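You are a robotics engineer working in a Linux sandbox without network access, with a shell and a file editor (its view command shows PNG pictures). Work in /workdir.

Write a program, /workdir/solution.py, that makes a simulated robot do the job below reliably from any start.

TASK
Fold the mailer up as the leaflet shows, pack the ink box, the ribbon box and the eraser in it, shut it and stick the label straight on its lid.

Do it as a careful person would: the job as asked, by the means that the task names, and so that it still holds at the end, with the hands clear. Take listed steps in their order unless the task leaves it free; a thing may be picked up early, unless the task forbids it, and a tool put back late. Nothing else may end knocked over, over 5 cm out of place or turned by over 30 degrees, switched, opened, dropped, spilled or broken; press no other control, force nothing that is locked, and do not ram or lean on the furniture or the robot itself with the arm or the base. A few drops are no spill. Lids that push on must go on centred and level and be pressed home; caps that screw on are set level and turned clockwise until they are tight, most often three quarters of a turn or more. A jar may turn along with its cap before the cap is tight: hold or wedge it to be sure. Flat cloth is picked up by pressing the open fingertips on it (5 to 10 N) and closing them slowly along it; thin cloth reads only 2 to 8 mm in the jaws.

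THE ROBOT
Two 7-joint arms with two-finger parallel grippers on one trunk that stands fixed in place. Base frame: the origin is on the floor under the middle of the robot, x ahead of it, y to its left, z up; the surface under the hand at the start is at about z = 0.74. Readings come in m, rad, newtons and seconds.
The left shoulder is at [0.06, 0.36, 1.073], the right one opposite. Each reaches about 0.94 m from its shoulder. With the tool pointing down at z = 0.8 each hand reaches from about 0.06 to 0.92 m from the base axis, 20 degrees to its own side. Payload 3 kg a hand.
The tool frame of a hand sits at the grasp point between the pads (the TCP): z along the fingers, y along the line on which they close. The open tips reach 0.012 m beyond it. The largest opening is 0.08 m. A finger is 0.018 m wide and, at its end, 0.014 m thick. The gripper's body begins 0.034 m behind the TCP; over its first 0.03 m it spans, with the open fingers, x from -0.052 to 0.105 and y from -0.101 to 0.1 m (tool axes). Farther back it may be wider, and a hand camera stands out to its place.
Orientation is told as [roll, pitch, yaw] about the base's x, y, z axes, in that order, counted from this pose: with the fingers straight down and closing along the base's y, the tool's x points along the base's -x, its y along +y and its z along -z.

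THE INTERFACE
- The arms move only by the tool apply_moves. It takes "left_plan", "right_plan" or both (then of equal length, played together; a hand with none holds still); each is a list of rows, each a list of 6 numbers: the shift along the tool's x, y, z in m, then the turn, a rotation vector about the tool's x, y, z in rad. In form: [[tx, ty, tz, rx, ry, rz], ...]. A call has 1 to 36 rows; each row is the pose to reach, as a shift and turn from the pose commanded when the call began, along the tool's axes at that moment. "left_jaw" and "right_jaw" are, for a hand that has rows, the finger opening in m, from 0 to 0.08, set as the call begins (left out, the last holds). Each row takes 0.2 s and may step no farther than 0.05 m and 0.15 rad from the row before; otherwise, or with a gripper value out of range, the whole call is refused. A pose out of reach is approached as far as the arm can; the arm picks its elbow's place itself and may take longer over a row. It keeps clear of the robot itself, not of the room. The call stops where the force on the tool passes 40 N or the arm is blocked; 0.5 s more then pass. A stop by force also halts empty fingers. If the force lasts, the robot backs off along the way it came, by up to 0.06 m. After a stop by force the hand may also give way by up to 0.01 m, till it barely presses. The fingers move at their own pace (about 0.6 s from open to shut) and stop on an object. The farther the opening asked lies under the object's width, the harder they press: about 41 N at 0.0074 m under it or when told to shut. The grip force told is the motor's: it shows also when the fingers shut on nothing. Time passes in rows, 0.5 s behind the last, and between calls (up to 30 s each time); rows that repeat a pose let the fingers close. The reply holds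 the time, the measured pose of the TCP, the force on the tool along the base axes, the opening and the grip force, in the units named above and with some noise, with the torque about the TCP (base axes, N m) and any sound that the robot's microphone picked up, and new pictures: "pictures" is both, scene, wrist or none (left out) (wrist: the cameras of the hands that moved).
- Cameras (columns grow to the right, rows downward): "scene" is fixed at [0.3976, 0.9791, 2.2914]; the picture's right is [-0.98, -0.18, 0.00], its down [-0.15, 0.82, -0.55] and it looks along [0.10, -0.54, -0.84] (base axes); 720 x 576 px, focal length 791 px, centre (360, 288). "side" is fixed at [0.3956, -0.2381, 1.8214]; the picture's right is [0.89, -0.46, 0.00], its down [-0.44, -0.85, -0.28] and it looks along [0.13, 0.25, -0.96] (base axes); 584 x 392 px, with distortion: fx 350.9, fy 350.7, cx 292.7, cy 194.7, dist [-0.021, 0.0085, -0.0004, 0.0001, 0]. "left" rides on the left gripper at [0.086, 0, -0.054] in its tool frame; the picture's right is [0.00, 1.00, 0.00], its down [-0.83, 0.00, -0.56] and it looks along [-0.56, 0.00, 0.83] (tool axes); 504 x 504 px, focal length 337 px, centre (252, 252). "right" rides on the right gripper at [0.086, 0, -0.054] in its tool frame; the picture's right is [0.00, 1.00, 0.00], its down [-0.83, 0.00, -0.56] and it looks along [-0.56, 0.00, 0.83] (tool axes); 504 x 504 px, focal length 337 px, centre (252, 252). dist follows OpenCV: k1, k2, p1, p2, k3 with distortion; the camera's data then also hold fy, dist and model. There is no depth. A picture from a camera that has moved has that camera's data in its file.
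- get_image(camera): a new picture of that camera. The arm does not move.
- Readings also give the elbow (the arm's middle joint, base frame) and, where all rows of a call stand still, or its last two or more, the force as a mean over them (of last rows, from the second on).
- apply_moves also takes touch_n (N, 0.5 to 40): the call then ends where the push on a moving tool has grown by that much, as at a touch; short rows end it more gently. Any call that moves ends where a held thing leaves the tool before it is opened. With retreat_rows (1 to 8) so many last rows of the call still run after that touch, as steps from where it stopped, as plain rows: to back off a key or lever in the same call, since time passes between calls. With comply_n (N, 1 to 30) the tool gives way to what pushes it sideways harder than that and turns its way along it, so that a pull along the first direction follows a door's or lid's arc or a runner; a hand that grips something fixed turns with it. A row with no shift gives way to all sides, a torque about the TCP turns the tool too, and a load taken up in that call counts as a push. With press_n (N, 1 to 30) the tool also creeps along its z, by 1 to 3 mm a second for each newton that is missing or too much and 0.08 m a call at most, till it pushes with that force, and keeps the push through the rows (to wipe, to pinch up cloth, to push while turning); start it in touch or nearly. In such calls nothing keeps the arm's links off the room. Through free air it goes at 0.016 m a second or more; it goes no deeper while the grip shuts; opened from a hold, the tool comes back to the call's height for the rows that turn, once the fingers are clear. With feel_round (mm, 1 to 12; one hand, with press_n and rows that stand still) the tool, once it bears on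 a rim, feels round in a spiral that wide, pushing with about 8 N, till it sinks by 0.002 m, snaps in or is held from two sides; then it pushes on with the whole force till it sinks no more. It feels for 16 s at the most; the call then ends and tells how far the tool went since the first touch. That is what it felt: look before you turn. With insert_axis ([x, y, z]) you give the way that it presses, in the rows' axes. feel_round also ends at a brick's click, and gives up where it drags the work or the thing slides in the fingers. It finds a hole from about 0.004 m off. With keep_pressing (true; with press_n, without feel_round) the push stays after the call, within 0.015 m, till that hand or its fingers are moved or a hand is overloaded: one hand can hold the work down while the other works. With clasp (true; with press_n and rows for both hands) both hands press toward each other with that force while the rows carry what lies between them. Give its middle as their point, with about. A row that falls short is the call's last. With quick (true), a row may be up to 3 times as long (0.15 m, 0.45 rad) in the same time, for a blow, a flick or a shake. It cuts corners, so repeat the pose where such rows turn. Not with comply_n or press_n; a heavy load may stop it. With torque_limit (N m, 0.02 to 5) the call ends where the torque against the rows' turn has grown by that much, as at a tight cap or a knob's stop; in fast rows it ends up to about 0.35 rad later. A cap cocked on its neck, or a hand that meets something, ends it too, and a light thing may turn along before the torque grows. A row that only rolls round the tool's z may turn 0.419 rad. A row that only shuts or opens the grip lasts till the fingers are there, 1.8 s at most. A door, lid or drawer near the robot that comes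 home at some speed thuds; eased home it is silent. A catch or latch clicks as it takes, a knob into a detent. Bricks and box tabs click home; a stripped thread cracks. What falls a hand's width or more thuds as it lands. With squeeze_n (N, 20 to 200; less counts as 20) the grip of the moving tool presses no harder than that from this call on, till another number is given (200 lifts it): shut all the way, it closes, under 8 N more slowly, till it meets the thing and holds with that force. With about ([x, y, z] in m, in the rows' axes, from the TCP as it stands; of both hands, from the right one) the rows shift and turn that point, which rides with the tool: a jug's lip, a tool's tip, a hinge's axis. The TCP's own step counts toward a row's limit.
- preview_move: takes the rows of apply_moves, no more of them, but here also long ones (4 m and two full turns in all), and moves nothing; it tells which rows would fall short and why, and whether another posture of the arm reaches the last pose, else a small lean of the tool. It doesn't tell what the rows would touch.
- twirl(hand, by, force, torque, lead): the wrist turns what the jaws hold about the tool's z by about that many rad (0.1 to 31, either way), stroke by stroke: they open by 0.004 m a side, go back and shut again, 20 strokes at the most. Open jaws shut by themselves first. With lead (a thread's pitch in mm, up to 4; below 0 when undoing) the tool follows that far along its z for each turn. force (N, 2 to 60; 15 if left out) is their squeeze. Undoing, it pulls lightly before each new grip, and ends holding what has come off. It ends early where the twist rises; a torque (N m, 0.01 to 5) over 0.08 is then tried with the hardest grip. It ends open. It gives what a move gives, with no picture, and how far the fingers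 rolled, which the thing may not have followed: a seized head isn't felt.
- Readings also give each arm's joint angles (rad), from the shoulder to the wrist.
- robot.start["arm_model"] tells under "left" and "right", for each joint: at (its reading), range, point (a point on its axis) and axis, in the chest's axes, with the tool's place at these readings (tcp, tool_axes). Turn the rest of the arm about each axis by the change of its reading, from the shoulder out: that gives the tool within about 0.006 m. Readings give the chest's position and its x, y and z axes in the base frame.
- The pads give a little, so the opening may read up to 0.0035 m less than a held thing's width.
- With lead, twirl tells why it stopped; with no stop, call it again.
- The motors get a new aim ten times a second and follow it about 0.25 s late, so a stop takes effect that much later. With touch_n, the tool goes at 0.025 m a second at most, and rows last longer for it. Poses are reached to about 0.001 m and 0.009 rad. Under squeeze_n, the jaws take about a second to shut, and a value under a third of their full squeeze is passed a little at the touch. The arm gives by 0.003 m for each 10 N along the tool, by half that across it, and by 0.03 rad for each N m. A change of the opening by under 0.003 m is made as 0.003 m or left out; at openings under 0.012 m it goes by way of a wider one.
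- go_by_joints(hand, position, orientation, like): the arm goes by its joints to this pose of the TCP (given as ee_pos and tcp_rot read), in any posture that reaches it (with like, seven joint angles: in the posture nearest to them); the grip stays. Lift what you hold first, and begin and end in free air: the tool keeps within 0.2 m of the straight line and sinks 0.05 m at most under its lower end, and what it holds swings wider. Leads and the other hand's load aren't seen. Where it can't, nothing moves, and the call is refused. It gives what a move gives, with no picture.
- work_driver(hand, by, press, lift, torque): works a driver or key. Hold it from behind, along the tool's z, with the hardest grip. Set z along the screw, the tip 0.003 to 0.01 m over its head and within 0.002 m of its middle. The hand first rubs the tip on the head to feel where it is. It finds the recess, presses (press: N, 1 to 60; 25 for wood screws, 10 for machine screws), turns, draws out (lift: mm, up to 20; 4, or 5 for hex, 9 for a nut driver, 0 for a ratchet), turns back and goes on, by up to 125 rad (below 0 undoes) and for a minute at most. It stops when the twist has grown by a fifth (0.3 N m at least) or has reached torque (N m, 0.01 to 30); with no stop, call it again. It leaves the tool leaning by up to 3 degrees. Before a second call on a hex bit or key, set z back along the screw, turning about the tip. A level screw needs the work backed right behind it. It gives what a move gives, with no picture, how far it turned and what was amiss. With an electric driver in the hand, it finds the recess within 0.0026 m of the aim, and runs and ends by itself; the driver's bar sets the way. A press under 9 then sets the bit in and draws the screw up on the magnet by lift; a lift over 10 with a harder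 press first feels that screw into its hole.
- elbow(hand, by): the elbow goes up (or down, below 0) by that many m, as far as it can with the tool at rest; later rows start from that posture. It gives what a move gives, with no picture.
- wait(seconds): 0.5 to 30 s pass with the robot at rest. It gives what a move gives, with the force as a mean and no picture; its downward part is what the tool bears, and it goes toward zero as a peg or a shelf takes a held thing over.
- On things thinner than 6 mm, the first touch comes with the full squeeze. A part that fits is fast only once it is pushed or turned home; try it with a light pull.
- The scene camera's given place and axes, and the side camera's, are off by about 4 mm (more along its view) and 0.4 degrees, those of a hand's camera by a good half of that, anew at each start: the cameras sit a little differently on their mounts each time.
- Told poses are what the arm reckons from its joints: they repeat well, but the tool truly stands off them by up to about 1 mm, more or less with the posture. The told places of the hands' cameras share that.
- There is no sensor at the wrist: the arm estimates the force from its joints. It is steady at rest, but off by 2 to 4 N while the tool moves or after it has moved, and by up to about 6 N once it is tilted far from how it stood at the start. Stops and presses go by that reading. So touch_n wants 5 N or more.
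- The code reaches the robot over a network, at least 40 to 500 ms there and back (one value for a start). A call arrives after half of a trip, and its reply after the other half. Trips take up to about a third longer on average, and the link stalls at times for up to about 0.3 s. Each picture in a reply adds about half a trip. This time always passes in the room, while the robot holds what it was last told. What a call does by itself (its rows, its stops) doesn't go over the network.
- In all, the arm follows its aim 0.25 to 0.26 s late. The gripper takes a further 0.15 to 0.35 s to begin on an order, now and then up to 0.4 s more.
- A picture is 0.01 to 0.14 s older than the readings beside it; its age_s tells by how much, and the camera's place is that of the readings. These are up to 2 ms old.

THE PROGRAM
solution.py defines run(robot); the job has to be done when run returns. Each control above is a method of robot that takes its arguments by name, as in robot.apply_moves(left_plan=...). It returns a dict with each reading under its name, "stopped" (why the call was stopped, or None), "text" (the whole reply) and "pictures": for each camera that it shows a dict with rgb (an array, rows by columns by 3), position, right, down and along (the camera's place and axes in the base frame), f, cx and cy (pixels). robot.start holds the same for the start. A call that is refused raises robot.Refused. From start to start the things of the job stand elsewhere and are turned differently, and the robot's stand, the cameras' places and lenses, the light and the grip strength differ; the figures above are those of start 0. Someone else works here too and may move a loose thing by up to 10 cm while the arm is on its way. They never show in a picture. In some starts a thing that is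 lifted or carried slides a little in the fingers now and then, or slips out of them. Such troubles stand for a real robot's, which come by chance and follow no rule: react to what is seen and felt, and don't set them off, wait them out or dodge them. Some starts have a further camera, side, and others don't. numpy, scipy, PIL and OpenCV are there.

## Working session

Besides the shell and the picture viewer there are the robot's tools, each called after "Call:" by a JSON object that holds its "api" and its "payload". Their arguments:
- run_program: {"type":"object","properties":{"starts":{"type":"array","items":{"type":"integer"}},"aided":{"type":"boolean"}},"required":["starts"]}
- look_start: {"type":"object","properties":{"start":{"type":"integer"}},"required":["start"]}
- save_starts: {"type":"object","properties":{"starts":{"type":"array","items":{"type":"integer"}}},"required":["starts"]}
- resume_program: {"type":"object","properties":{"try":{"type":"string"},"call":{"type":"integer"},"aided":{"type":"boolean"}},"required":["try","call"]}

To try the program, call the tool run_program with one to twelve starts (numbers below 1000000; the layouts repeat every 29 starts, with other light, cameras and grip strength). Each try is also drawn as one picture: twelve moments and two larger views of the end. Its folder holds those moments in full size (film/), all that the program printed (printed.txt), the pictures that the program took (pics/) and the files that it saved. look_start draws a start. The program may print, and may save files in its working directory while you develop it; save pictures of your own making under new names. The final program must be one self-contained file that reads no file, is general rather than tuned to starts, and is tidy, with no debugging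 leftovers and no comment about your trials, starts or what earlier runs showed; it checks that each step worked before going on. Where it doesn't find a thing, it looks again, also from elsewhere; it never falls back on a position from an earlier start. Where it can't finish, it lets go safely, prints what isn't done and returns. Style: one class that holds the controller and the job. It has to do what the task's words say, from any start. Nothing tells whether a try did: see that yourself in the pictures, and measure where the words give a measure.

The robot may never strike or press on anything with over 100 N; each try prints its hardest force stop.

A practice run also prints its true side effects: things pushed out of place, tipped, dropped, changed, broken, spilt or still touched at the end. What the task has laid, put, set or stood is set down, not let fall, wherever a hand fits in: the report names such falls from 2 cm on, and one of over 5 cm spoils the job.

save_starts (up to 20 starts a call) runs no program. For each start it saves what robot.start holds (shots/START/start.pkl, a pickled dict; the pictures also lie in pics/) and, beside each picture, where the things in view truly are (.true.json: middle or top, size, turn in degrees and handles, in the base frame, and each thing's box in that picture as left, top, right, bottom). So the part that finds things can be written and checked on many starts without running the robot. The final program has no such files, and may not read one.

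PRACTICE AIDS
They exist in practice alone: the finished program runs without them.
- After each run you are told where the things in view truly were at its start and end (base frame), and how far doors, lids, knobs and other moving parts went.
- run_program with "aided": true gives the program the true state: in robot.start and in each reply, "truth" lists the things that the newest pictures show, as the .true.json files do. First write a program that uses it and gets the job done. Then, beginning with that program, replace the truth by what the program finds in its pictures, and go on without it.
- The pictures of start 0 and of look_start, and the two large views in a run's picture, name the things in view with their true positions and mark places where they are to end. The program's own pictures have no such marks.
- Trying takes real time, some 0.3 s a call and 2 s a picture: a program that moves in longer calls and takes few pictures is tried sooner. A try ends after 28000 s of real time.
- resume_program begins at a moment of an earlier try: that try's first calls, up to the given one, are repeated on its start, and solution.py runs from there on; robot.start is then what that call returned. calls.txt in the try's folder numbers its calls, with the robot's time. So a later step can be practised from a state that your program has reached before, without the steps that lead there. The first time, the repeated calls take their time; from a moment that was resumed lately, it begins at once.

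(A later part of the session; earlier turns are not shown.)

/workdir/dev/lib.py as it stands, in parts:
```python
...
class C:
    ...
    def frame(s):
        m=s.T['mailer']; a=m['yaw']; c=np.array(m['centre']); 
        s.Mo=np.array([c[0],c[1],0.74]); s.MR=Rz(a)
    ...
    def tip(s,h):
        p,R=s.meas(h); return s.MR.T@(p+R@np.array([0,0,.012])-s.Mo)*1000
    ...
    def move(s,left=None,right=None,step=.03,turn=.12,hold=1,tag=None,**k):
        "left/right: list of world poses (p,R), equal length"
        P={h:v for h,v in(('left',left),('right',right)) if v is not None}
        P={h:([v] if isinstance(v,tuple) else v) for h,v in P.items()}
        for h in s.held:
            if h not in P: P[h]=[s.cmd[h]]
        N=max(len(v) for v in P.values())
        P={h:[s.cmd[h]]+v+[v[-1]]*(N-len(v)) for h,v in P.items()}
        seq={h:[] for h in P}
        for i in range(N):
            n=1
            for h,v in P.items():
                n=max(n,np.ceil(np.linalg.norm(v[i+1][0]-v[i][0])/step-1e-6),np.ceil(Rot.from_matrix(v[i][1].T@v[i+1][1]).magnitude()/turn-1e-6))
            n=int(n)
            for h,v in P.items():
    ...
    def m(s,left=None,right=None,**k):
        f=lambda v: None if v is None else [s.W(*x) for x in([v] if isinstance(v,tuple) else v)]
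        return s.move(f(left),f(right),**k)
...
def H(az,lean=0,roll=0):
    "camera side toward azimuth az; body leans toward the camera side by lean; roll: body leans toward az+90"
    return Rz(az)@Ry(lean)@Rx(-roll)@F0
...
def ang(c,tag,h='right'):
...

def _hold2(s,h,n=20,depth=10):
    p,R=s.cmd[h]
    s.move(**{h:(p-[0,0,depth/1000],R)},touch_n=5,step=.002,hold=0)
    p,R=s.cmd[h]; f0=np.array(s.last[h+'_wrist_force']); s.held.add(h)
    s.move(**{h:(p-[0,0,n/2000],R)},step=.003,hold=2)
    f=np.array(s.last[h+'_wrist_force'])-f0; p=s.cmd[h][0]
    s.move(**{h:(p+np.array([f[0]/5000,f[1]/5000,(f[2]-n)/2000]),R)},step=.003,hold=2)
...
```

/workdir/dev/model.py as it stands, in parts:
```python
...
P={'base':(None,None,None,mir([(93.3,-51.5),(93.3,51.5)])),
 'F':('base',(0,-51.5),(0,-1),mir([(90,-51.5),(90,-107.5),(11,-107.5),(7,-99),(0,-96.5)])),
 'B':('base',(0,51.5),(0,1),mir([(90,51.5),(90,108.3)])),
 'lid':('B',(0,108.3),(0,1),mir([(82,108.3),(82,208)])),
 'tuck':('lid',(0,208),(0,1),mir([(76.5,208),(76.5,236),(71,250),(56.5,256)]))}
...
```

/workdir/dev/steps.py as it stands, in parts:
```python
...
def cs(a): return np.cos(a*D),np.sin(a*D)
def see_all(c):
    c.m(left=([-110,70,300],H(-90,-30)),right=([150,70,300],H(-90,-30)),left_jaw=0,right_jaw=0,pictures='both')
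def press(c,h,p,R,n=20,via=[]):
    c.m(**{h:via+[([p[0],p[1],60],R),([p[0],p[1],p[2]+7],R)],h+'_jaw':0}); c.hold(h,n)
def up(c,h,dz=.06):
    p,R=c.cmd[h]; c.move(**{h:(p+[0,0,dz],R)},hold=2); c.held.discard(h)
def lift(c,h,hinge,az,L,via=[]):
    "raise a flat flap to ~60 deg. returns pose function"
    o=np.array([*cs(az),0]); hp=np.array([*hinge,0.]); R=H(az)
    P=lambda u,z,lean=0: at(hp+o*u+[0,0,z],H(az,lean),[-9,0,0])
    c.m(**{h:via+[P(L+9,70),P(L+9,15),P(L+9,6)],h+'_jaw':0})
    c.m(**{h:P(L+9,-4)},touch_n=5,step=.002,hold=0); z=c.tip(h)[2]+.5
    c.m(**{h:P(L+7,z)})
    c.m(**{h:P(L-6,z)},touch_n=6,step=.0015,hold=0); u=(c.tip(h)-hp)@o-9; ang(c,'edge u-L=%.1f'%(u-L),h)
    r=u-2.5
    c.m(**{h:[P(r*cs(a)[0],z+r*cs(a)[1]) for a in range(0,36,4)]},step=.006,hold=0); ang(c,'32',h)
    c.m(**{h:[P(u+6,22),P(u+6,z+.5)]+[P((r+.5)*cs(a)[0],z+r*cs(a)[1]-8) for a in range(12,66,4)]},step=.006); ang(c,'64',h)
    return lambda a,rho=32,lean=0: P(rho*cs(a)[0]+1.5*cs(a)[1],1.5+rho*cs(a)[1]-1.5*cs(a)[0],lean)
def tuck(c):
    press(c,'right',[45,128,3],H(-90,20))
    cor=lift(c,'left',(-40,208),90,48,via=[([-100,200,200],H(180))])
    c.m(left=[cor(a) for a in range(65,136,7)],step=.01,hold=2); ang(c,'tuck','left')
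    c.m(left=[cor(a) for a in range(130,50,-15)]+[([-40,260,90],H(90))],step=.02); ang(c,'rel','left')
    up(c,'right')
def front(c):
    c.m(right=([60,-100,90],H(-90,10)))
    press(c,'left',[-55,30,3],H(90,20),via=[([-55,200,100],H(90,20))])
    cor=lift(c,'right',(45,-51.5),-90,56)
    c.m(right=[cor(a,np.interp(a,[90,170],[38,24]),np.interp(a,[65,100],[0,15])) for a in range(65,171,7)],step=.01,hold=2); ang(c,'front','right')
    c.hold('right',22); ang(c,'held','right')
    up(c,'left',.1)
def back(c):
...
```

Call:
{"api": "run_program", "payload": {"starts": [16], "aided": true}}

```text
start 16: the program ran to its end; ended at 37 s after 22 calls; force stops 0; side effects: mo box lid is still touched; picture: runs/017_start16/film.png
truly, at the start (base frame, m): mailer middle [0.454, -0.014, 0.741], turned -85.0 degrees; ink box middle [0.584, 0.256, 0.749], turned -146.0 degrees; mailer inside top [0.458, -0.014, 0.743], turned -85.0 degrees; ribbon box middle [0.611, 0.391, 0.748], turned 67.0 degrees; eraser middle [0.57, -0.343, 0.748], turned -16.0 degrees; label middle [0.652, -0.262, 0.799], turned -79.0 degrees; label feeder middle [0.689, -0.254, 0.775], turned -79.0 degrees; mailer right lid wing middle [0.621, -0.103, 0.741], turned to 0.0 degrees (shut 90.0, open 0.0); mailer right back ear middle [0.542, -0.12, 0.741], turned to 0.0 degrees (shut 90.0, open 0.0); mailer right inner wall middle [0.469, -0.198, 0.741], turned to -0.0 degrees (shut 90.0, open 0.0); mailer left lid wing middle [0.604, 0.101, 0.741], turned to 0.0 degrees (shut 90.0, open 0.0); mailer right wall top middle [0.467, -0.168, 0.741], turned to -0.0 degrees (shut 90.0, open 0.0); leaflet middle [0.882, -0.057, 0.873], turned -95.0 degrees; mailer left back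 ear middle [0.523, 0.104, 0.741], turned to 0.0 degrees (shut 90.0, open 0.0); mailer right outer wall middle [0.464, -0.136, 0.741], turned to -0.0 degrees (shut 90.0, open 0.0); mailer left inner wall middle [0.439, 0.17, 0.741], turned to -0.0 degrees (shut 90.0, open 0.0)
truly, at the end (base frame, m): mailer middle [0.448, -0.018, 0.742], turned -84.0 degrees; ink box middle [0.584, 0.256, 0.749], turned -146.0 degrees; mailer inside top [0.452, -0.018, 0.743], turned -84.0 degrees; ribbon box middle [0.611, 0.391, 0.748], turned 67.0 degrees; eraser middle [0.57, -0.343, 0.748], turned -16.0 degrees; label middle [0.652, -0.262, 0.799], turned -79.0 degrees; mailer lid middle [0.606, -0.002, 0.741], turned to 0.0 degrees (shut 90.0, open 0.0); mailer tuck flap middle [0.68, 0.006, 0.742], turned to 0.6 degrees (shut 90.0, open 0.0); mailer back wall middle [0.528, -0.01, 0.741], turned to -0.0 degrees (shut 90.0, open 0.0); mailer right lid wing middle [0.617, -0.104, 0.742], turned to 0.4 degrees (shut 90.0, open 0.0); mailer right back ear middle [0.538, -0.122, 0.742], turned to 0.2 degrees (shut 90.0, open 0.0); mailer left lid wing middle [0.595, 0.101, 0.742], turned to 0.0 degrees (shut 90.0, open 0.0); mailer right outer wall middle [0.461, -0.139, 0.742], turned to 0.0 degrees (shut 90.0, open 0.0); mailer left back ear middle [0.514, 0.102, 0.742], turned to 0.0 degrees (shut 90.0, open 0.0); mailer right wall top middle [0.464, -0.171, 0.742], turned to -0.0 degrees (shut 90.0, open 0.0); mailer right inner wall middle [0.467, -0.202, 0.742], turned to -0.0 degrees (shut 90.0, open 0.0)
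truly, parts that move: mailer right lid wing turns from 90 (shut) to 0 (open) degrees: 0 at the start, 0 to 0.4 on the way, 0.4 at the end; mailer right back ear turns from 90 (shut) to 0 (open) degrees: 0 at the start, 0 to 0.2 on the way, 0.2 at the end; mailer right inner wall turns from 90 (shut) to 0 (open) degrees: -0 at the start, -0 to -0 on the way, -0 at the end; mailer left lid wing turns from 90 (shut) to 0 (open) degrees: 0 at the start, 0 to 0 on the way, 0 at the end; mailer right wall top turns from 90 (shut) to 0 (open) degrees: -0 at the start, -0 to -0 on the way, -0 at the end; mailer left back ear turns from 90 (shut) to 0 (open) degrees: 0 at the start, 0 to 0 on the way, 0 at the end; mailer right outer wall turns from 90 (shut) to 0 (open) degrees: -0 at the start, -0 to -0 on the way, 0 at the end; mailer left inner wall turns from 90 (shut) to 0 (open) degrees: -0 at the start, -0 to -0 on the way, -0 at the end
[5] held [ 44 128   7] [ 2 -1 17] M(0,0,2 y-85 t0)  
271 [-39.9 270.8   0.3] [ 0.9 -0.6  1.1] [ 44.  128.2   7. ] [ 0.2 -0.  -0.6]
268 [-40.2 268.    0.3] [ 0.8 -0.3  0.3] [ 44.  128.3   7. ] [ 0.1  0.3 -0.6]
267 [-39.8 267.3   0.4] [ 0.2  0.7 -0.1] [ 44.  128.3   7. ] [ 0.1 -0.1 -0.4]
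266 [-39.9 265.7   0.4] [ 0.7 -0.8  0.2] [ 44.  128.3   7. ] [ 0.1  0.1 -0.7]
265 [-40.4 264.6   0.6] [-0.1  1.1  0.7] [ 44.  128.2   7. ] [ 0.2 -0.1 -0.4]
264 [-39.9 264.    0.4] [0.1 0.7 0.3] [ 44.  128.3   7. ] [ 0.3  0.2 -0.5]
263 [-40.1 262.6   0.3] [0.1 0.5 1.2] [ 44.  128.3   7. ] [ 0.1  0.1 -0.5]
262 [-39.7 261.9   0.4] [-0.   0.6  1. ] [ 44.1 128.3   7. ] [ 0.4 -0.  -0.4]
261 [-40.1 260.8   0.3] [0.7 0.4 0.3] [ 44.  128.3   7. ] [ 0.3 -0.1 -0.4]
[18] up [-40 261   2] [0 0 0] M(3,-6,2 y-84 t0)  
[19] up [-40 261   4] [ 1 -1  0] M(3,-6,2 y-84 t0)  
[20] up [-40 260   8] [2 0 0] M(3,-6,2 y-84 t0)  
[21] up [-40 260  10] [ 0  0 -1] M(3,-6,2 y-84 t0)
```

```bash
cd /workdir; d=$(ls -d runs/* | tail -1); sed -n '3,10p' $d/log.txt | cut -c1-230; d=runs/016_start16;  sed -n '6,10p' $d/log.txt | cut -c1-230
```

```text
[3] right_plan=5 touch_n=5 l:[-110.2, 69.4, 300.2] F[1.5, -0.6, -2.6] o0.0 r:[44.1, 128.2, 6.9] F[0.5, -0.2, -0.5] o0.0 | stopped in row 5 (right hand): the force on the tool changed by as much as was asked; the commanded pose now
[4] right_plan=6 l:[-110.2, 68.9, 300.4] F[1.4, -0.7, -2.4] o0.0 r:[44.0, 128.5, 6.4] F[5.0, -6.0, 20.1] o0.0 | 
[5] right_plan=3 l:[-110.3, 69.1, 300.3] F[1.6, -0.6, -2.5] o0.0 r:[44.1, 128.4, 6.6] F[2.5, -0.6, 16.6] o0.0 | 
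[6] left_plan=24 right_plan=24 l:[-56.9, 252.5, 100.7] F[1.1, -0.2, 0.8] o0.0 r:[44.0, 128.4, 6.6] F[2.2, -1.3, 17.0] o0.0 | 
[7] left_plan=8 right_plan=8 l:[-40.9, 273.1, 6.1] F[0.4, -0.1, 0.5] o0.0 r:[44.0, 128.4, 6.6] F[2.1, -0.6, 16.6] o0.0 | 
[8] left_plan=5 right_plan=5 touch_n=5 l:[-40.8, 274.0, 0.4] F[-0.1, -1.5, 0.8] o0.0 r:[44.0, 128.2, 6.9] F[0.6, -0.2, 0.1] o0.0 | stopped in row 5 (left hand): the force on the tool changed by as much as was asked; the commanded 
[9] left_plan=4 right_plan=4 l:[-39.9, 270.8, 0.3] F[0.9, -0.6, 1.1] o0.0 r:[44.0, 128.2, 7.0] F[0.2, -0.0, -0.6] o0.0 | 
[10] left_plan=4 right_plan=4 l:[-40.2, 268.0, 0.3] F[0.8, -0.3, 0.3] o0.0 r:[44.0, 128.3, 7.0] F[0.1, 0.3, -0.6] o0.0 | 
[6] right_plan=4 l:[-110.2, 69.3, 300.3] F[1.0, -1.3, -3.2] o0.0 r:[44.4, 127.9, 6.6] F[2.7, -2.5, 12.1] o0.0 | 
[7] left_plan=24 l:[-57.4, 252.3, 100.4] F[0.2, -0.2, -0.1] o0.0 r:[44.3, 128.0, 6.6] F[2.2, -2.1, 11.9] o0.0 | 
[8] left_plan=8 l:[-41.4, 273.3, 6.0] F[-0.1, -1.1, 0.3] o0.0 r:[44.3, 128.0, 6.6] F[2.3, -2.1, 11.9] o0.0 | 
[9] left_plan=5 touch_n=5 l:[-41.0, 274.0, 0.3] F[0.2, -1.2, 1.0] o0.0 r:[44.3, 127.8, 6.8] F[0.1, -0.1, 0.9] o0.0 | stopped in row 5 (left hand): the force on the tool changed by as much as was asked; the commanded pose now lies 
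[10] left_plan=4 l:[-40.0, 270.9, 0.4] F[0.5, -0.4, 0.4] o0.0 r:[44.3, 127.9, 6.8] F[-0.2, 0.3, 0.4] o0.0 | 
```

```bash
cd /workdir
python3 - <<'E'
s=open('dev/lib.py').read()
s=s.replace("""        for h in s.held:
            if h not in P: P[h]=[s.cmd[h]]
""","")
s=s[:s.index('def _hold2')]+'''
def _F(s,h): return s.MR.T@np.array(s.last.get(h+'_mean force',s.last[h+'_wrist_force']))
C.F=_F
def _feel(s,h,d,n,maxd=12,k=2.,first=0):
    "creep along d (mailer frame) till the force is n; returns the force"
    d=np.array(d,float); f0=s.F(h); gone=0; st=first or max(2,n/k*.6)
    for i in range(10):
        p,R=s.cmd[h]; s.move(**{h:(p+s.MR@d*st/1000,R)},step=.003,hold=3); gone+=st
        f=-(s.F(h)-f0)@d
        if f>.8*n or gone>maxd: break
        st=(n-f)/k if f>2 else max(2,min(4,n/k))
    return f
C.feel=_feel
def _hold2(s,h,n=20):
    f0=s.F(h); s.feel(h,[0,0,-1],n,25,first=8)
    f=s.MR@(s.F(h)-f0); p,R=s.cmd[h]
    s.move(**{h:(p+np.array([f[0]/5000,f[1]/5000,(f[2]-n)/2000-np.hypot(f[0],f[1])/4000]),R)},step=.003,hold=2)
C.hold=_hold2
'''
open('dev/lib.py','w').write(s)
s=open('dev/steps.py').read()
s=s.replace("c.m(**{h:P(L+9,-4)},touch_n=5,step=.002,hold=0); z=c.tip(h)[2]+.5","c.feel(h,[0,0,-1],4,first=7); z=c.tip(h)[2]+.5")
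s=s.replace("c.m(**{h:P(L+7,z)})","c.m(**{h:P(L+3,z)},hold=3)")
s=s.replace("c.m(**{h:P(L-6,z)},touch_n=6,step=.0015,hold=0); u=(c.tip(h)-hp)@o-9; ang(c,'edge u-L=%.1f'%(u-L),h)","c.feel(h,-o,7,k=3,first=3); u=(c.tip(h)-hp)@o-9; r=((c.MR.T@(c.cmd[h][0]-c.Mo)*1000)-hp)@o-9; ang(c,'edge u-L=%.1f r-L=%.1f'%(u-L,r-L),h)")
s=s.replace("    r=u-2.5\n","")
s=s.replace("; c.held.discard(h)","")
open('dev/steps.py','w').write(s)
E
cat > solution.py <<'E'
import sys; sys.path.insert(0,'/workdir/dev')
from steps import *
def run(robot):
    c=C(robot); c.frame(); see_all(c)
    tuck(c); front(c); back(c)
E
```

```text
(no output)
```

Call:
{"api": "run_program", "payload": {"starts": [16], "aided": true}}

```text
start 16: the program ran to its end; ended at 64 s after 31 calls; force stops 1, the hardest at 40 N; side effects: mo box is still touched; picture: runs/018_start16/film.png
truly, at the start (base frame, m): mailer middle [0.454, -0.014, 0.741], turned -85.0 degrees; ink box middle [0.584, 0.256, 0.749], turned -146.0 degrees; mailer inside top [0.458, -0.014, 0.743], turned -85.0 degrees; ribbon box middle [0.611, 0.391, 0.748], turned 67.0 degrees; eraser middle [0.57, -0.343, 0.748], turned -16.0 degrees; label middle [0.652, -0.262, 0.799], turned -79.0 degrees; label feeder middle [0.689, -0.254, 0.775], turned -79.0 degrees; mailer right lid wing middle [0.621, -0.103, 0.741], turned to 0.0 degrees (shut 90.0, open 0.0); mailer right back ear middle [0.542, -0.12, 0.741], turned to 0.0 degrees (shut 90.0, open 0.0); mailer right inner wall middle [0.469, -0.198, 0.741], turned to -0.0 degrees (shut 90.0, open 0.0); mailer left lid wing middle [0.604, 0.101, 0.741], turned to 0.0 degrees (shut 90.0, open 0.0); mailer right wall top middle [0.467, -0.168, 0.741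], turned to -0.0 degrees (shut 90.0, open 0.0); leaflet middle [0.882, -0.057, 0.873], turned -95.0 degrees; mailer left back ear middle [0.523, 0.104, 0.741], turned to 0.0 degrees (shut 90.0, open 0.0); mailer right outer wall middle [0.464, -0.136, 0.741], turned to -0.0 degrees (shut 90.0, open 0.0); mailer left inner wall middle [0.439, 0.17, 0.741], turned to -0.0 degrees (shut 90.0, open 0.0)
truly, at the end (base frame, m): mailer middle [0.454, -0.022, 0.742], turned -80.0 degrees; ink box middle [0.584, 0.256, 0.749], turned -146.0 degrees; mailer inside top [0.458, -0.021, 0.743], turned -80.0 degrees; ribbon box middle [0.611, 0.391, 0.748], turned 67.0 degrees; eraser middle [0.57, -0.343, 0.748], turned -16.0 degrees; label middle [0.652, -0.262, 0.799], turned -79.0 degrees; mailer front wall middle [0.375, -0.035, 0.742], turned to 0.1 degrees (shut 90.0, open 0.0); mailer left back ear middle [0.512, 0.102, 0.742], turned to 0.2 degrees (shut 90.0, open 0.0); mailer back wall middle [0.533, -0.009, 0.741], turned to 0.1 degrees (shut 90.0, open 0.0); mailer left outer wall middle [0.433, 0.098, 0.742], turned to 0.5 degrees (shut 90.0, open 0.0); mailer right front ear middle [0.395, -0.146, 0.742], turned to 0.1 degrees (shut 90.0, open 0.0); mailer left wall top middle [0.428, 0.13, 0.742], turned to -0.0 degrees (shut 90.0, open 0.0); mailer left lid wing middle [0.593, 0.106, 0.742], turned to 0.2 degrees (shut 90.0, open 0.0); mailer left front ear middle [0.357, 0.076, 0.742], turned to 0.0 degrees (shut 90.0, open 0.0); mailer lid middle [0.61, 0.004, 0.742], turned to 0.3 degrees (shut 90.0, open 0.0); mailer left inner wall middle [0.423, 0.16, 0.742], turned to -0.0 degrees (shut 90.0, open 0.0)
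truly, parts that move: mailer right lid wing turns from 90 (shut) to 0 (open) degrees: 0 at the start, 0 to 0.7 on the way, 0.7 at the end; mailer right back ear turns from 90 (shut) to 0 (open) degrees: 0 at the start, 0 to 0.8 on the way, 0.8 at the end; mailer right inner wall turns from 90 (shut) to 0 (open) degrees: -0 at the start, -0 to -0 on the way, -0 at the end; mailer left lid wing turns from 90 (shut) to 0 (open) degrees: 0 at the start, 0 to 0.2 on the way, 0.2 at the end; mailer right wall top turns from 90 (shut) to 0 (open) degrees: -0 at the start, -0 to -0 on the way, -0 at the end; mailer left back ear turns from 90 (shut) to 0 (open) degrees: 0 at the start, 0 to 0.2 on the way, 0.2 at the end; mailer right outer wall turns from 90 (shut) to 0 (open) degrees: -0 at the start, -0 to 0.1 on the way, 0.1 at the end; mailer left inner wall turns from 90 (shut) to 0 (open) degrees: -0 at the start, -0 to -0 on the way, -0 at the end
[13] edge u-L=1.2 r-L=-2.2 [-43 266   2] [-3  9  0] M(2,-1,2 y-84 t0) tuck=2 
[14] 32 [-40 255  26] [0 0 1] M(4,-2,2 y-83 t0)  
[15] 64 [-40 237  35] [1 1 0] M(7,-5,2 y-82 t0) Rbe=1 tuck=3 
[16] tuck [-40 194  26] [ 0 -1 -1] M(7,-5,2 y-82 t0) Rbe=1 tuck=3 
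[17] rel [-40 259  90] [ 0 -1  0] M(7,-5,2 y-82 t0) Rbe=1 tuck=3 
[29] edge u-L=2.2 r-L=-0.6 [  45 -119    2] [ 3 -7  2] M(8,-4,1 y-82 t0)  
[30] 32 [  47 -112   30] [  6 -10  -1] M(8,-1,8 y-80 t7) B=7 F=8 Lo=1 
[31] !! [  45 -113   29] [0 1 0] M(8,-1,2 y-80 t0)  STOP in row 3 (left hand): the force on the tool passed its limit at 40 N (the readings are from
```

```bash
cd /workdir; d=$(ls -d runs/* | tail -1); sed -n '3,31p' $d/log.txt | sed 's/_plan//g' | cut -c1-130
```

```text
[3] right=6 l:[-110.3, 69.3, 300.3] F[1.8, -0.6, -3.0] o0.0 r:[44.0, 128.4, 6.9] F[2.5, -1.7, 7.8] o0.0 | 
[4] right=6 l:[-110.2, 69.0, 300.4] F[1.8, -0.5, -3.1] o0.0 r:[44.0, 128.5, 6.6] F[5.5, -5.8, 20.7] o0.0 | 
[5] right=3 l:[-110.2, 69.0, 300.4] F[1.6, -0.6, -2.9] o0.0 r:[44.0, 128.4, 6.7] F[4.1, -2.2, 23.4] o0.0 | 
[6] left=24 l:[-57.4, 252.3, 107.4] F[0.3, 0.1, 0.5] o0.0 r:[44.0, 128.5, 6.7] F[3.8, -1.5, 23.2] o0.0 | 
[7] left=8 l:[-40.5, 273.4, 6.3] F[-0.0, -0.5, -0.4] o0.0 r:[44.0, 128.5, 6.7] F[4.1, -2.3, 23.8] o0.0 | 
[8] left=6 l:[-39.9, 273.6, 0.3] F[0.5, -0.7, 2.7] o0.0 r:[43.9, 128.5, 6.7] F[3.7, -1.9, 23.5] o0.0 | 
[9] left=4 l:[-39.9, 273.6, 0.3] F[0.0, -0.7, 4.0] o0.0 r:[43.9, 128.5, 6.7] F[3.5, -1.9, 23.4] o0.0 | 
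[10] left=4 l:[-40.9, 268.2, 0.2] F[1.4, 3.4, 0.6] o0.0 r:[43.9, 128.5, 6.7] F[3.6, -2.1, 23.6] o0.0 | 
[11] left=4 l:[-42.3, 267.0, 1.3] F[-0.7, 6.1, -0.1] o0.0 r:[43.8, 128.1, 6.7] F[3.6, -3.1, 23.9] o0.0 | 
[12] left=4 l:[-42.3, 267.0, 1.8] F[-1.6, 7.7, 0.3] o0.0 r:[43.7, 128.0, 6.6] F[3.7, -3.3, 24.0] o0.0 | 
[13] left=4 l:[-43.0, 266.2, 2.1] F[-2.8, 8.8, 0.2] o0.0 r:[43.5, 127.8, 6.6] F[3.7, -3.9, 24.1] o0.0 | 
[14] left=9 l:[-40.2, 255.3, 25.8] F[-0.2, 0.3, 0.8] o0.0 r:[43.6, 126.6, 6.5] F[3.5, -5.6, 23.8] o0.0 | 
[15] left=23 l:[-39.6, 236.9, 34.7] F[0.8, 0.5, -0.5] o0.0 r:[43.1, 126.4, 6.5] F[2.0, -6.8, 24.0] o0.0 | 
[16] left=13 l:[-40.1, 194.4, 25.8] F[0.3, -0.8, -0.6] o0.0 r:[42.8, 126.6, 6.7] F[2.0, -6.7, 23.8] o0.0 | 
[17] left=11 l:[-40.4, 259.3, 90.4] F[-0.1, -1.2, -0.2] o0.0 r:[42.8, 126.7, 6.7] F[1.8, -6.5, 23.9] o0.0 | 
[18] right=4 l:[-40.1, 259.7, 90.0] F[-0.8, -0.1, 0.3] o0.0 r:[46.0, 127.2, 54.3] F[-0.4, 0.4, 0.4] o0.0 | 
[19] right=9 l:[-39.9, 259.4, 90.1] F[-0.5, -0.9, -0.7] o0.0 r:[59.9, -100.0, 90.2] F[2.1, 0.6, 0.5] o0.0 | 
[20] left=12 l:[-54.9, 29.5, 10.0] F[1.3, 0.1, -0.4] o0.0 r:[59.7, -99.8, 90.3] F[1.7, -0.0, 0.0] o0.0 | 
[21] left=6 l:[-55.1, 29.9, 6.0] F[-2.9, -4.1, 9.2] o0.0 r:[59.7, -100.0, 90.3] F[1.8, 0.0, 0.0] o0.0 | 
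[22] left=5 l:[-55.0, 30.1, 5.8] F[-6.1, -8.2, 23.7] o0.0 r:[59.6, -100.2, 90.5] F[1.8, -0.2, 0.0] o0.0 | 
[23] left=3 l:[-54.9, 30.2, 5.8] F[-1.9, -5.3, 21.7] o0.0 r:[59.7, -100.2, 90.4] F[1.8, 0.0, 0.0] o0.0 | 
[24] right=6 l:[-54.9, 30.2, 5.8] F[-0.3, -2.2, 20.8] o0.0 r:[44.8, -125.2, 5.7] F[-0.8, 0.3, -0.1] o0.0 | 
[25] right=6 l:[-54.9, 30.2, 5.8] F[-0.5, -1.9, 20.3] o0.0 r:[44.6, -125.9, 0.9] F[-0.8, 0.5, 2.1] o0.0 | 
[26] right=4 l:[-54.9, 30.2, 5.8] F[-0.3, -1.7, 20.2] o0.0 r:[44.6, -125.9, 0.9] F[0.8, -0.4, 8.0] o0.0 | 
[27] right=4 l:[-54.9, 30.2, 5.8] F[-0.6, -1.9, 20.4] o0.0 r:[45.0, -119.6, 1.4] F[-0.0, -1.3, 0.4] o0.0 | 
[28] right=4 l:[-54.9, 30.3, 5.8] F[-0.6, -1.6, 20.1] o0.0 r:[44.8, -118.9, 1.5] F[2.7, -6.2, 2.2] o0.0 | 
[29] right=4 l:[-55.0, 30.4, 5.8] F[-0.5, -1.2, 19.9] o0.0 r:[44.9, -118.7, 1.5] F[2.8, -7.2, 2.5] o0.0 | 
[30] right=9 l:[-55.2, 32.0, 6.3] F[-1.5, 0.4, 23.5] o0.0 r:[47.4, -112.1, 29.7] F[6.2, -10.3, -0.6] o0.0 | 
[31] right=24 l:[-55.4, 31.6, 6.1] F[-2.5, -6.0, 16.7] o5.5 r:[45.1, -113.5, 28.9] F[0.2, 0.8, -0.2] o0.0 | stops so far: 1, the h
```

View /workdir/runs/018_start16/film.png

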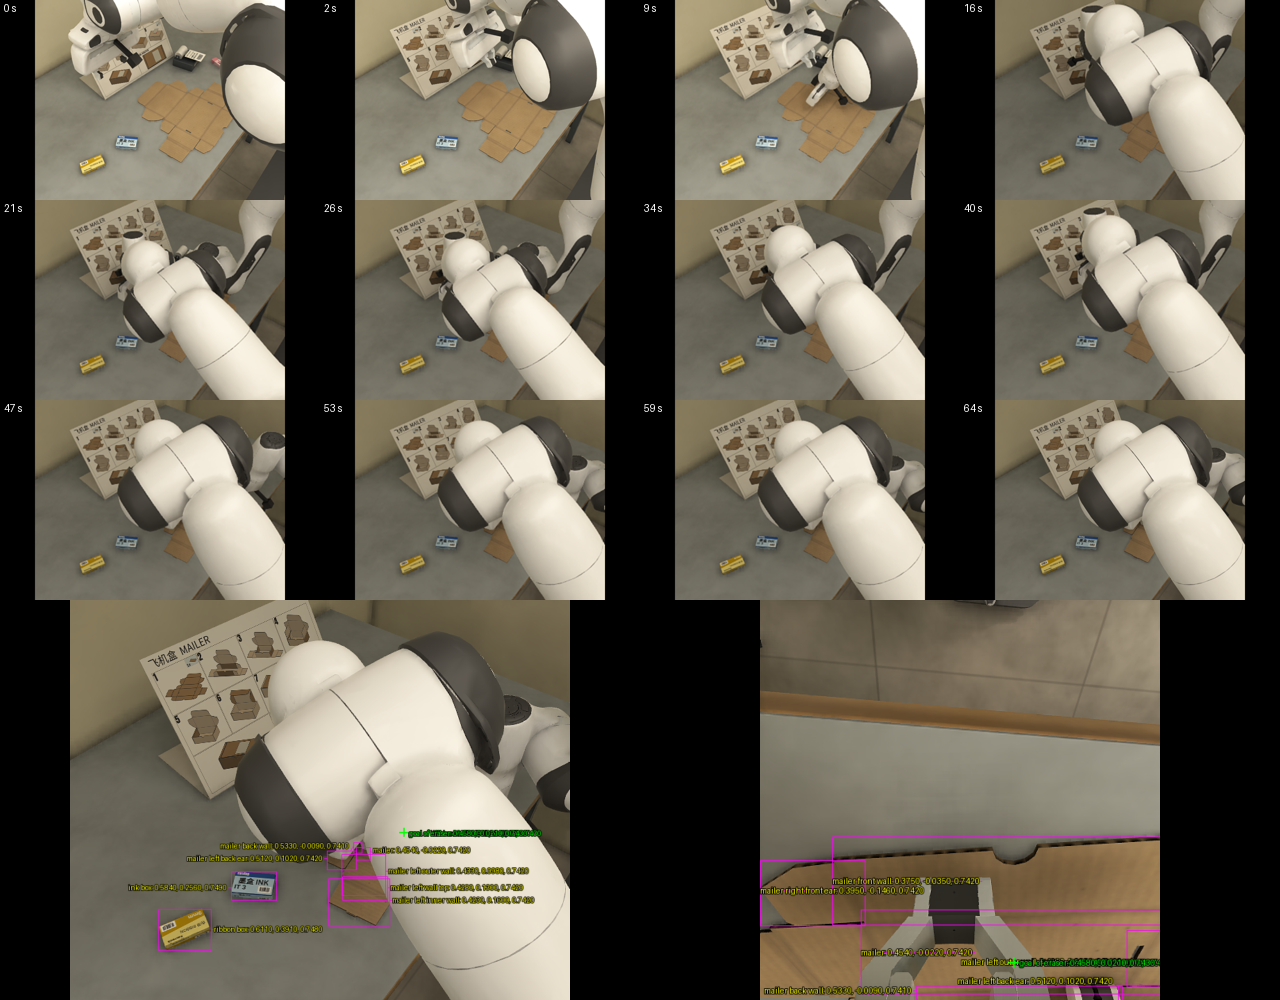

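```bash
cd /workdir
python3 - <<'E'
s=open('dev/steps.py').read()
s=s.replace("def press(c,h,p,R,n=20,via=[]):","def press(c,h,p,R,n=20,via=[],jaw=.08):").replace("([p[0],p[1],p[2]+7],R)],h+'_jaw':0}","([p[0],p[1],p[2]+7],R)],h+'_jaw':jaw}")
s=s.replace("press(c,'right',[45,128,3],H(-90,20))","press(c,'right',[10,140,3],H(-90,20))").replace("(-40,208),90,48","(-30,208),90,50")
s=s.replace("press(c,'left',[-55,30,3],H(90,20)","press(c,'left',[0,22,3],H(90,20)").replace("(45,-51.5),-90,56","(42,-51.5),-90,56")
s=s.replace("""    c.m(**{h:[P(r*cs(a)[0],z+r*cs(a)[1]) for a in range(0,36,4)]},step=.006,hold=0); ang(c,'32',h)
""","""    for A in((0,3,6),(9,12,15),(18,21,24),(28,32)):
        c.m(**{h:[P(r*cs(a)[0],z+r*cs(a)[1]) for a in A]},step=.006,hold=3); ang(c,A[-1],h)
""").replace("c.feel(h,-o,7,k=3,first=3)","c.feel(h,-o,6,k=3,first=3)").replace("P(L+3,z)","P(L+4,z)")
open('dev/steps.py','w').write(s)
E
```

```text
(no output)
```

Call:
{"api": "run_program", "payload": {"starts": [16], "aided": true}}

```text
start 16: the program ran to its end; ended at 5 s after 2 calls; force stops 0; side effects: none; picture: runs/019_start16/film.png
truly, at the start (base frame, m): mailer middle [0.454, -0.014, 0.741], turned -85.0 degrees; ink box middle [0.584, 0.256, 0.749], turned -146.0 degrees; mailer inside top [0.458, -0.014, 0.743], turned -85.0 degrees; ribbon box middle [0.611, 0.391, 0.748], turned 67.0 degrees; eraser middle [0.57, -0.343, 0.748], turned -16.0 degrees; label middle [0.652, -0.262, 0.799], turned -79.0 degrees; label feeder middle [0.689, -0.254, 0.775], turned -79.0 degrees; mailer right lid wing middle [0.621, -0.103, 0.741], turned to 0.0 degrees (shut 90.0, open 0.0); mailer right back ear middle [0.542, -0.12, 0.741], turned to 0.0 degrees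 (shut 90.0, open 0.0); mailer right inner wall middle [0.469, -0.198, 0.741], turned to -0.0 degrees (shut 90.0, open 0.0); mailer left lid wing middle [0.604, 0.101, 0.741], turned to 0.0 degrees (shut 90.0, open 0.0); mailer right wall top middle [0.467, -0.168, 0.741], turned to -0.0 degrees (shut 90.0, open 0.0); leaflet middle [0.882, -0.057, 0.873], turned -95.0 degrees; mailer left back ear middle [0.523, 0.104, 0.741], turned to 0.0 degrees (shut 90.0, open 0.0); mailer right outer wall middle [0.464, -0.136, 0.741], turned to -0.0 degrees (shut 90.0, open 0.0); mailer left inner wall middle [0.439, 0.17, 0.741], turned to -0.0 degrees (shut 90.0, open 0.0)
truly, at the end (base frame, m): mailer middle [0.454, -0.014, 0.741], turned -85.0 degrees; ink box middle [0.584, 0.256, 0.749], turned -146.0 degrees; mailer inside top [0.458, -0.014, 0.743], turned -85.0 degrees; ribbon box middle [0.611, 0.391, 0.748], turned 67.0 degrees; eraser middle [0.57, -0.343, 0.748], turned -16.0 degrees; label middle [0.652, -0.262, 0.799], turned -79.0 degrees; mailer lid middle [0.612, -0.001, 0.741], turned to -0.0 degrees (shut 90.0, open 0.0); mailer back wall middle [0.534, -0.008, 0.741], turned to -0.0 degrees (shut 90.0, open 0.0); mailer right lid wing middle [0.621, -0.103, 0.741], turned to 0.0 degrees (shut 90.0, open 0.0); mailer right back ear middle [0.542, -0.12, 0.741], turned to 0.0 degrees (shut 90.0, open 0.0); mailer tuck flap middle [0.687, 0.005, 0.741], turned to -0.0 degrees (shut 90.0, open 0.0); mailer left lid wing middle [0.604, 0.101, 0.741], turned to 0.0 degrees (shut 90.0, open 0.0); mailer left back ear middle [0.523, 0.104, 0.741], turned to 0.0 degrees (shut 90.0, open 0.0); mailer right outer wall middle [0.464, -0.136, 0.741], turned to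 -0.0 degrees (shut 90.0, open 0.0); mailer right wall top middle [0.467, -0.168, 0.741], turned to -0.0 degrees (shut 90.0, open 0.0); mailer right inner wall middle [0.469, -0.198, 0.741], turned to -0.0 degrees (shut 90.0, open 0.0)
truly, parts that move: mailer right lid wing turns from 90 (shut) to 0 (open) degrees: 0 at the start, 0 to 0 on the way, 0 at the end; mailer right back ear turns from 90 (shut) to 0 (open) degrees: 0 at the start, 0 to 0 on the way, 0 at the end; mailer right inner wall turns from 90 (shut) to 0 (open) degrees: -0 at the start, -0 to -0 on the way, -0 at the end; mailer left lid wing turns from 90 (shut) to 0 (open) degrees: 0 at the start, 0 to 0 on the way, 0 at the end; mailer right wall top turns from 90 (shut) to 0 (open) degrees: -0 at the start, -0 to -0 on the way, -0 at the end; mailer left back ear turns from 90 (shut) to 0 (open) degrees: 0 at the start, 0 to 0 on the way, 0 at the end; mailer right outer wall turns from 90 (shut) to 0 (open) degrees: -0 at the start, -0 to -0 on the way, -0 at the end; mailer left inner wall turns from 90 (shut) to 0 (open) degrees: -0 at the start, -0 to -0 on the way, -0 at the end
right hand out of reach, approached as far as the arm can: row 9 (row 9: the arm would meet the other arm; short by 0.018 m and 0.052 rad)
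```

```bash
cd /workdir; python3 - <<'E'
s=open('dev/steps.py').read()
s=s.replace("""jaw=0,pictures='both')
""","""jaw=0,pictures='both')
    c.m(left=([-200,200,180],H(135)))
""").replace(",via=[([-100,200,200],H(180))])",",via=[([-100,260,120],H(90))])")
s=s.replace("c.m(right=([60,-100,90],H(-90,10)))","c.m(right=([100,-120,90],H(-90,10)))").replace("via=[([-55,200,100],H(90,20))]","via=[([-20,200,100],H(90,0)),([0,100,100],H(90,15))]")
open('dev/steps.py','w').write(s)
E
```

```text
(no output)
```

Call:
{"api": "run_program", "payload": {"starts": [16], "aided": true}}

```text
start 16: the program ran to its end; ended at 120 s after 54 calls; force stops 0; side effects: none; picture: runs/020_start16/film.png
truly, at the start (base frame, m): mailer middle [0.454, -0.014, 0.741], turned -85.0 degrees; ink box middle [0.584, 0.256, 0.749], turned -146.0 degrees; mailer inside top [0.458, -0.014, 0.743], turned -85.0 degrees; ribbon box middle [0.611, 0.391, 0.748], turned 67.0 degrees; eraser middle [0.57, -0.343, 0.748], turned -16.0 degrees; label middle [0.652, -0.262, 0.799], turned -79.0 degrees; label feeder middle [0.689, -0.254, 0.775], turned -79.0 degrees; mailer right lid wing middle [0.621, -0.103, 0.741], turned to 0.0 degrees (shut 90.0, open 0.0); mailer right back ear middle [0.542, -0.12, 0.741], turned to 0.0 degrees (shut 90.0, open 0.0); mailer right inner wall middle [0.469, -0.198, 0.741], turned to -0.0 degrees (shut 90.0, open 0.0); mailer left lid wing middle [0.604, 0.101, 0.741], turned to 0.0 degrees (shut 90.0, open 0.0); mailer right wall top middle [0.467, -0.168, 0.741], turned to -0.0 degrees (shut 90.0, open 0.0); leaflet middle [0.882, -0.057, 0.873], turned -95.0 degrees; mailer left back ear middle [0.523, 0.104, 0.741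], turned to 0.0 degrees (shut 90.0, open 0.0); mailer right outer wall middle [0.464, -0.136, 0.741], turned to -0.0 degrees (shut 90.0, open 0.0); mailer left inner wall middle [0.439, 0.17, 0.741], turned to -0.0 degrees (shut 90.0, open 0.0)
truly, at the end (base frame, m): mailer middle [0.455, -0.015, 0.742], turned -85.0 degrees; ink box middle [0.584, 0.256, 0.749], turned -146.0 degrees; mailer inside top [0.459, -0.015, 0.743], turned -85.0 degrees; ribbon box middle [0.611, 0.391, 0.748], turned 67.0 degrees; eraser middle [0.57, -0.343, 0.748], turned -16.0 degrees; label middle [0.652, -0.262, 0.799], turned -79.0 degrees; mailer front wall middle [0.375, -0.022, 0.742], turned to 0.1 degrees (shut 90.0, open 0.0); mailer right front ear middle [0.387, -0.134, 0.742], turned to 0.1 degrees (shut 90.0, open 0.0); mailer right outer wall middle [0.466, -0.137, 0.742], turned to 0.1 degrees (shut 90.0, open 0.0); mailer right wall top middle [0.469, -0.168, 0.742], turned to -0.0 degrees (shut 90.0, open 0.0); mailer back wall middle [0.535, -0.008, 0.742], turned to -0.0 degrees (shut 90.0, open 0.0); mailer right back ear middle [0.543, -0.12, 0.742], turned to 0.2 degrees (shut 90.0, open 0.0); mailer right inner wall middle [0.472, -0.199, 0.742], turned to -0.0 degrees (shut 90.0, open 0.0); mailer left front ear middle [0.366, 0.09, 0.742], turned to 0.0 degrees (shut 90.0, open 0.0); mailer lid middle [0.613, -0.001, 0.742], turned to -0.0 degrees (shut 90.0, open 0.0); mailer left lid wing middle [0.604, 0.102, 0.742], turned to 0.2 degrees (shut 90.0, open 0.0)
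truly, parts that move: mailer right lid wing turns from 90 (shut) to 0 (open) degrees: 0 at the start, 0 to 0.3 on the way, 0.3 at the end; mailer right back ear turns from 90 (shut) to 0 (open) degrees: 0 at the start, 0 to 0.2 on the way, 0.2 at the end; mailer right inner wall turns from 90 (shut) to 0 (open) degrees: -0 at the start, -0 to -0 on the way, -0 at the end; mailer left lid wing turns from 90 (shut) to 0 (open) degrees: 0 at the start, 0 to 0.2 on the way, 0.2 at the end; mailer right wall top turns from 90 (shut) to 0 (open) degrees: -0 at the start, -0 to -0 on the way, -0 at the end; mailer left back ear turns from 90 (shut) to 0 (open) degrees: 0 at the start, 0 to 0.1 on the way, 0.1 at the end; mailer right outer wall turns from 90 (shut) to 0 (open) degrees: -0 at the start, -0 to 0.1 on the way, 0.1 at the end; mailer left inner wall turns from 90 (shut) to 0 (open) degrees: -0 at the start, -0 to -0 on the way, -0 at the end
[13] edge u-L=1.2 r-L=-0.7 [-30 268   1] [1 7 0] M(0,1,2 y-85 t0)  
[14] 6 [-31 268   7] [0 8 0] M(0,1,2 y-85 t0) tuck=6 
[15] 15 [-31 266  14] [ 1  8 -1] M(0,0,2 y-85 t0) tuck=12 
[16] 24 [-30 261  22] [1 0 0] M(0,0,2 y-85 t0)  
[17] 32 [-30 258  27] [0 0 0] M(0,0,2 y-85 t0)  
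[18] 64 [-30 238  38] [0 0 0] M(0,0,2 y-85 t0) tuck=1 
[19] tuck [-30 195  26] [0 0 0] M(0,0,2 y-85 t0) tuck=1 
[20] rel [-40 259  91] [1 0 0] M(0,0,2 y-85 t0) tuck=1 
[33] edge u-L=-0.6 r-L=-2.7 [  42 -116    2] [ 0 -6  0] M(1,1,1 y-85 t0)  
[34] 6 [  42 -116    7] [ 0 -5 -2] M(1,1,1 y-85 t0) F=4 
[35] 15 [  42 -112   16] [0 1 0] M(1,1,1 y-85 t0)  
[36] 24 [  41 -110   23] [0 0 0] M(1,1,1 y-85 t0)  
[37] 32 [  41 -106   30] [-1  0 -1] M(1,1,1 y-85 t0)  
[38] 64 [ 41 -84  42] [0 0 0] M(1,1,1 y-85 t0)  
[39] front [ 41 -37   6] [1 2 3] M(1,1,1 y-85 t0)  
[41] held [ 41 -37   5] [ 4 -1 28] M(1,1,1 y-85 t0)  
[44] pinch o=0.0 [-45 207  24] [ 1  0 -2] M(1,1,1 y-85 t0) tuck=1 
[45] (30, 15.0) [-46 170 122] [1 0 0] M(1,1,1 y-85 t0) tuck=1 
[46] (60, 30.0) [-45  79 173] [-1  0  0] M(1,1,1 y-85 t0)  
[47] (0, 0.0) [-45 207  24] [ 0 -1  0] M(1,1,1 y-85 t0) tuck=1 
[48] (30, -40) [-46 198  35] [ 1 -1  0] M(1,1,1 y-85 t0) tuck=1 
[49] (90, -80) [-45 149  98] [ 0 -1  0] M(1,1,1 y-85 t0) tuck=1 
[50] (160, -110) [-46  61 120] [ 0 -1  0] M(1,1,1 y-85 t0)  
[51] (80, -50) [-45 147 129] [ 0 -2 -1] M(1,1,1 y-85 t0)  
[54] free [-46 147 179] [ 0 -1 -1] M(1,1,2 y-85 t0)
```

```bash
cd /workdir; python3 - <<'E'
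s=open('dev/steps.py').read()
a=s.index("    for A in((0,3,6)"); b=s.index("    return lambda a,rho")
s=s[:a]+"""    for dz in(4,6):
        c.m(**{h:[P(r,z),P(r,z+dz/2),P(r,z+dz),P(u+3,z+dz),P(u+3,z+dz),P(u+3,z)]},step=.003,hold=1); ang(c,'ratchet',h)
    c.m(**{h:[P(r*cs(a)[0],z+max(0,r*cs(a)[1]-8)) for a in range(9,32,4)]},step=.004); ang(c,'29',h)
    c.m(**{h:[P(r*cs(a)[0],z+max(0,r*cs(a)[1]-8)) for a in range(33,66,4)]},step=.006); ang(c,'65',h)
"""+s[b:]
s=s.replace("z=c.tip(h)[2]+.5","z=c.tip(h)[2]-.3")
open('dev/steps.py','w').write(s)
E
```

```text
(no output)
```

Call:
{"api": "run_program", "payload": {"starts": [16], "aided": true}}

```text
start 16: the program ran to its end; ended at 58 s after 26 calls; force stops 1, the hardest at 40 N; side effects: mo box is still touched; picture: runs/021_start16/film.png
truly, at the start (base frame, m): mailer middle [0.454, -0.014, 0.741], turned -85.0 degrees; ink box middle [0.584, 0.256, 0.749], turned -146.0 degrees; mailer inside top [0.458, -0.014, 0.743], turned -85.0 degrees; ribbon box middle [0.611, 0.391, 0.748], turned 67.0 degrees; eraser middle [0.57, -0.343, 0.748], turned -16.0 degrees; label middle [0.652, -0.262, 0.799], turned -79.0 degrees; label feeder middle [0.689, -0.254, 0.775], turned -79.0 degrees; mailer right lid wing middle [0.621, -0.103, 0.741], turned to 0.0 degrees (shut 90.0, open 0.0); mailer right back ear middle [0.542, -0.12, 0.741], turned to 0.0 degrees (shut 90.0, open 0.0); mailer right inner wall middle [0.469, -0.198, 0.741], turned to -0.0 degrees (shut 90.0, open 0.0); mailer left lid wing middle [0.604, 0.101, 0.741], turned to 0.0 degrees (shut 90.0, open 0.0); mailer right wall top middle [0.467, -0.168, 0.741], turned to -0.0 degrees (shut 90.0, open 0.0);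 leaflet middle [0.882, -0.057, 0.873], turned -95.0 degrees; mailer left back ear middle [0.523, 0.104, 0.741], turned to 0.0 degrees (shut 90.0, open 0.0); mailer right outer wall middle [0.464, -0.136, 0.741], turned to -0.0 degrees (shut 90.0, open 0.0); mailer left inner wall middle [0.439, 0.17, 0.741], turned to -0.0 degrees (shut 90.0, open 0.0)
truly, at the end (base frame, m): mailer middle [0.454, -0.016, 0.741], turned -85.0 degrees; ink box middle [0.584, 0.256, 0.749], turned -146.0 degrees; mailer inside top [0.457, -0.015, 0.743], turned -85.0 degrees; ribbon box middle [0.611, 0.391, 0.748], turned 67.0 degrees; eraser middle [0.57, -0.343, 0.748], turned -16.0 degrees; label middle [0.652, -0.262, 0.799], turned -79.0 degrees; mailer back wall middle [0.533, -0.008, 0.741], turned to 0.0 degrees (shut 90.0, open 0.0); mailer front wall middle [0.374, -0.023, 0.742], turned to -0.0 degrees (shut 90.0, open 0.0); mailer right front ear middle [0.386, -0.135, 0.742], turned to 0.0 degrees (shut 90.0, open 0.0); mailer left back ear middle [0.521, 0.104, 0.742], turned to 0.1 degrees (shut 90.0, open 0.0); mailer left outer wall middle [0.442, 0.106, 0.742], turned to 0.1 degrees (shut 90.0, open 0.0); mailer right back ear middle [0.542, -0.12, 0.742], turned to 0.2 degrees (shut 90.0, open 0.0); mailer right outer wall middle [0.465, -0.137, 0.742], turned to 0.0 degrees (shut 90.0, open 0.0); mailer lid middle [0.611, -0.001, 0.742], turned to 0.0 degrees (shut 90.0, open 0.0); mailer left front ear middle [0.365, 0.089, 0.742], turned to 0.0 degrees (shut 90.0, open 0.0); mailer left wall top middle [0.439, 0.138, 0.742], turned to -0.0 degrees (shut 90.0, open 0.0)
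truly, parts that move: mailer right lid wing turns from 90 (shut) to 0 (open) degrees: 0 at the start, 0 to 0.3 on the way, 0.3 at the end; mailer right back ear turns from 90 (shut) to 0 (open) degrees: 0 at the start, 0 to 0.2 on the way, 0.2 at the end; mailer right inner wall turns from 90 (shut) to 0 (open) degrees: -0 at the start, -0 to -0 on the way, -0 at the end; mailer left lid wing turns from 90 (shut) to 0 (open) degrees: 0 at the start, 0 to 0.2 on the way, 0.2 at the end; mailer right wall top turns from 90 (shut) to 0 (open) degrees: -0 at the start, -0 to -0 on the way, -0 at the end; mailer left back ear turns from 90 (shut) to 0 (open) degrees: 0 at the start, 0 to 0.1 on the way, 0.1 at the end; mailer right outer wall turns from 90 (shut) to 0 (open) degrees: -0 at the start, -0 to -0 on the way, 0 at the end; mailer left inner wall turns from 90 (shut) to 0 (open) degrees: -0 at the start, -0 to -0 on the way, -0 at the end
[12] edge u-L=1.2 r-L=0.5 [-30 268   1] [-2  5  0] M(0,1,2 y-85 t0)  
[13] ratchet [-31 270   0] [0 1 2] M(0,1,2 y-85 t0) tuck=1 
[14] ratchet [-30 270   0] [ 2 -1  1] M(0,0,2 y-85 t0)  
[15] 29 [-32 264  18] [ 0  9 -1] M(1,-0,2 y-85 t0) tuck=18 
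[16] 65 [-30 238  38] [ 0  0 -1] M(1,-0,2 y-85 t0) tuck=2 
[17] tuck [-30 195  25] [ 1 -1  1] M(1,-0,2 y-85 t0) tuck=2 
[18] rel [-41 260  91] [ 0 -1  0] M(1,-0,2 y-85 t0) tuck=2 
[26] !! [  42 -126    1] [ 1 -1  0] M(2,-0,1 y-85 t0)  STOP in row 5 (right hand): the force on the tool passed its limit at 40 N (the readings are from
```

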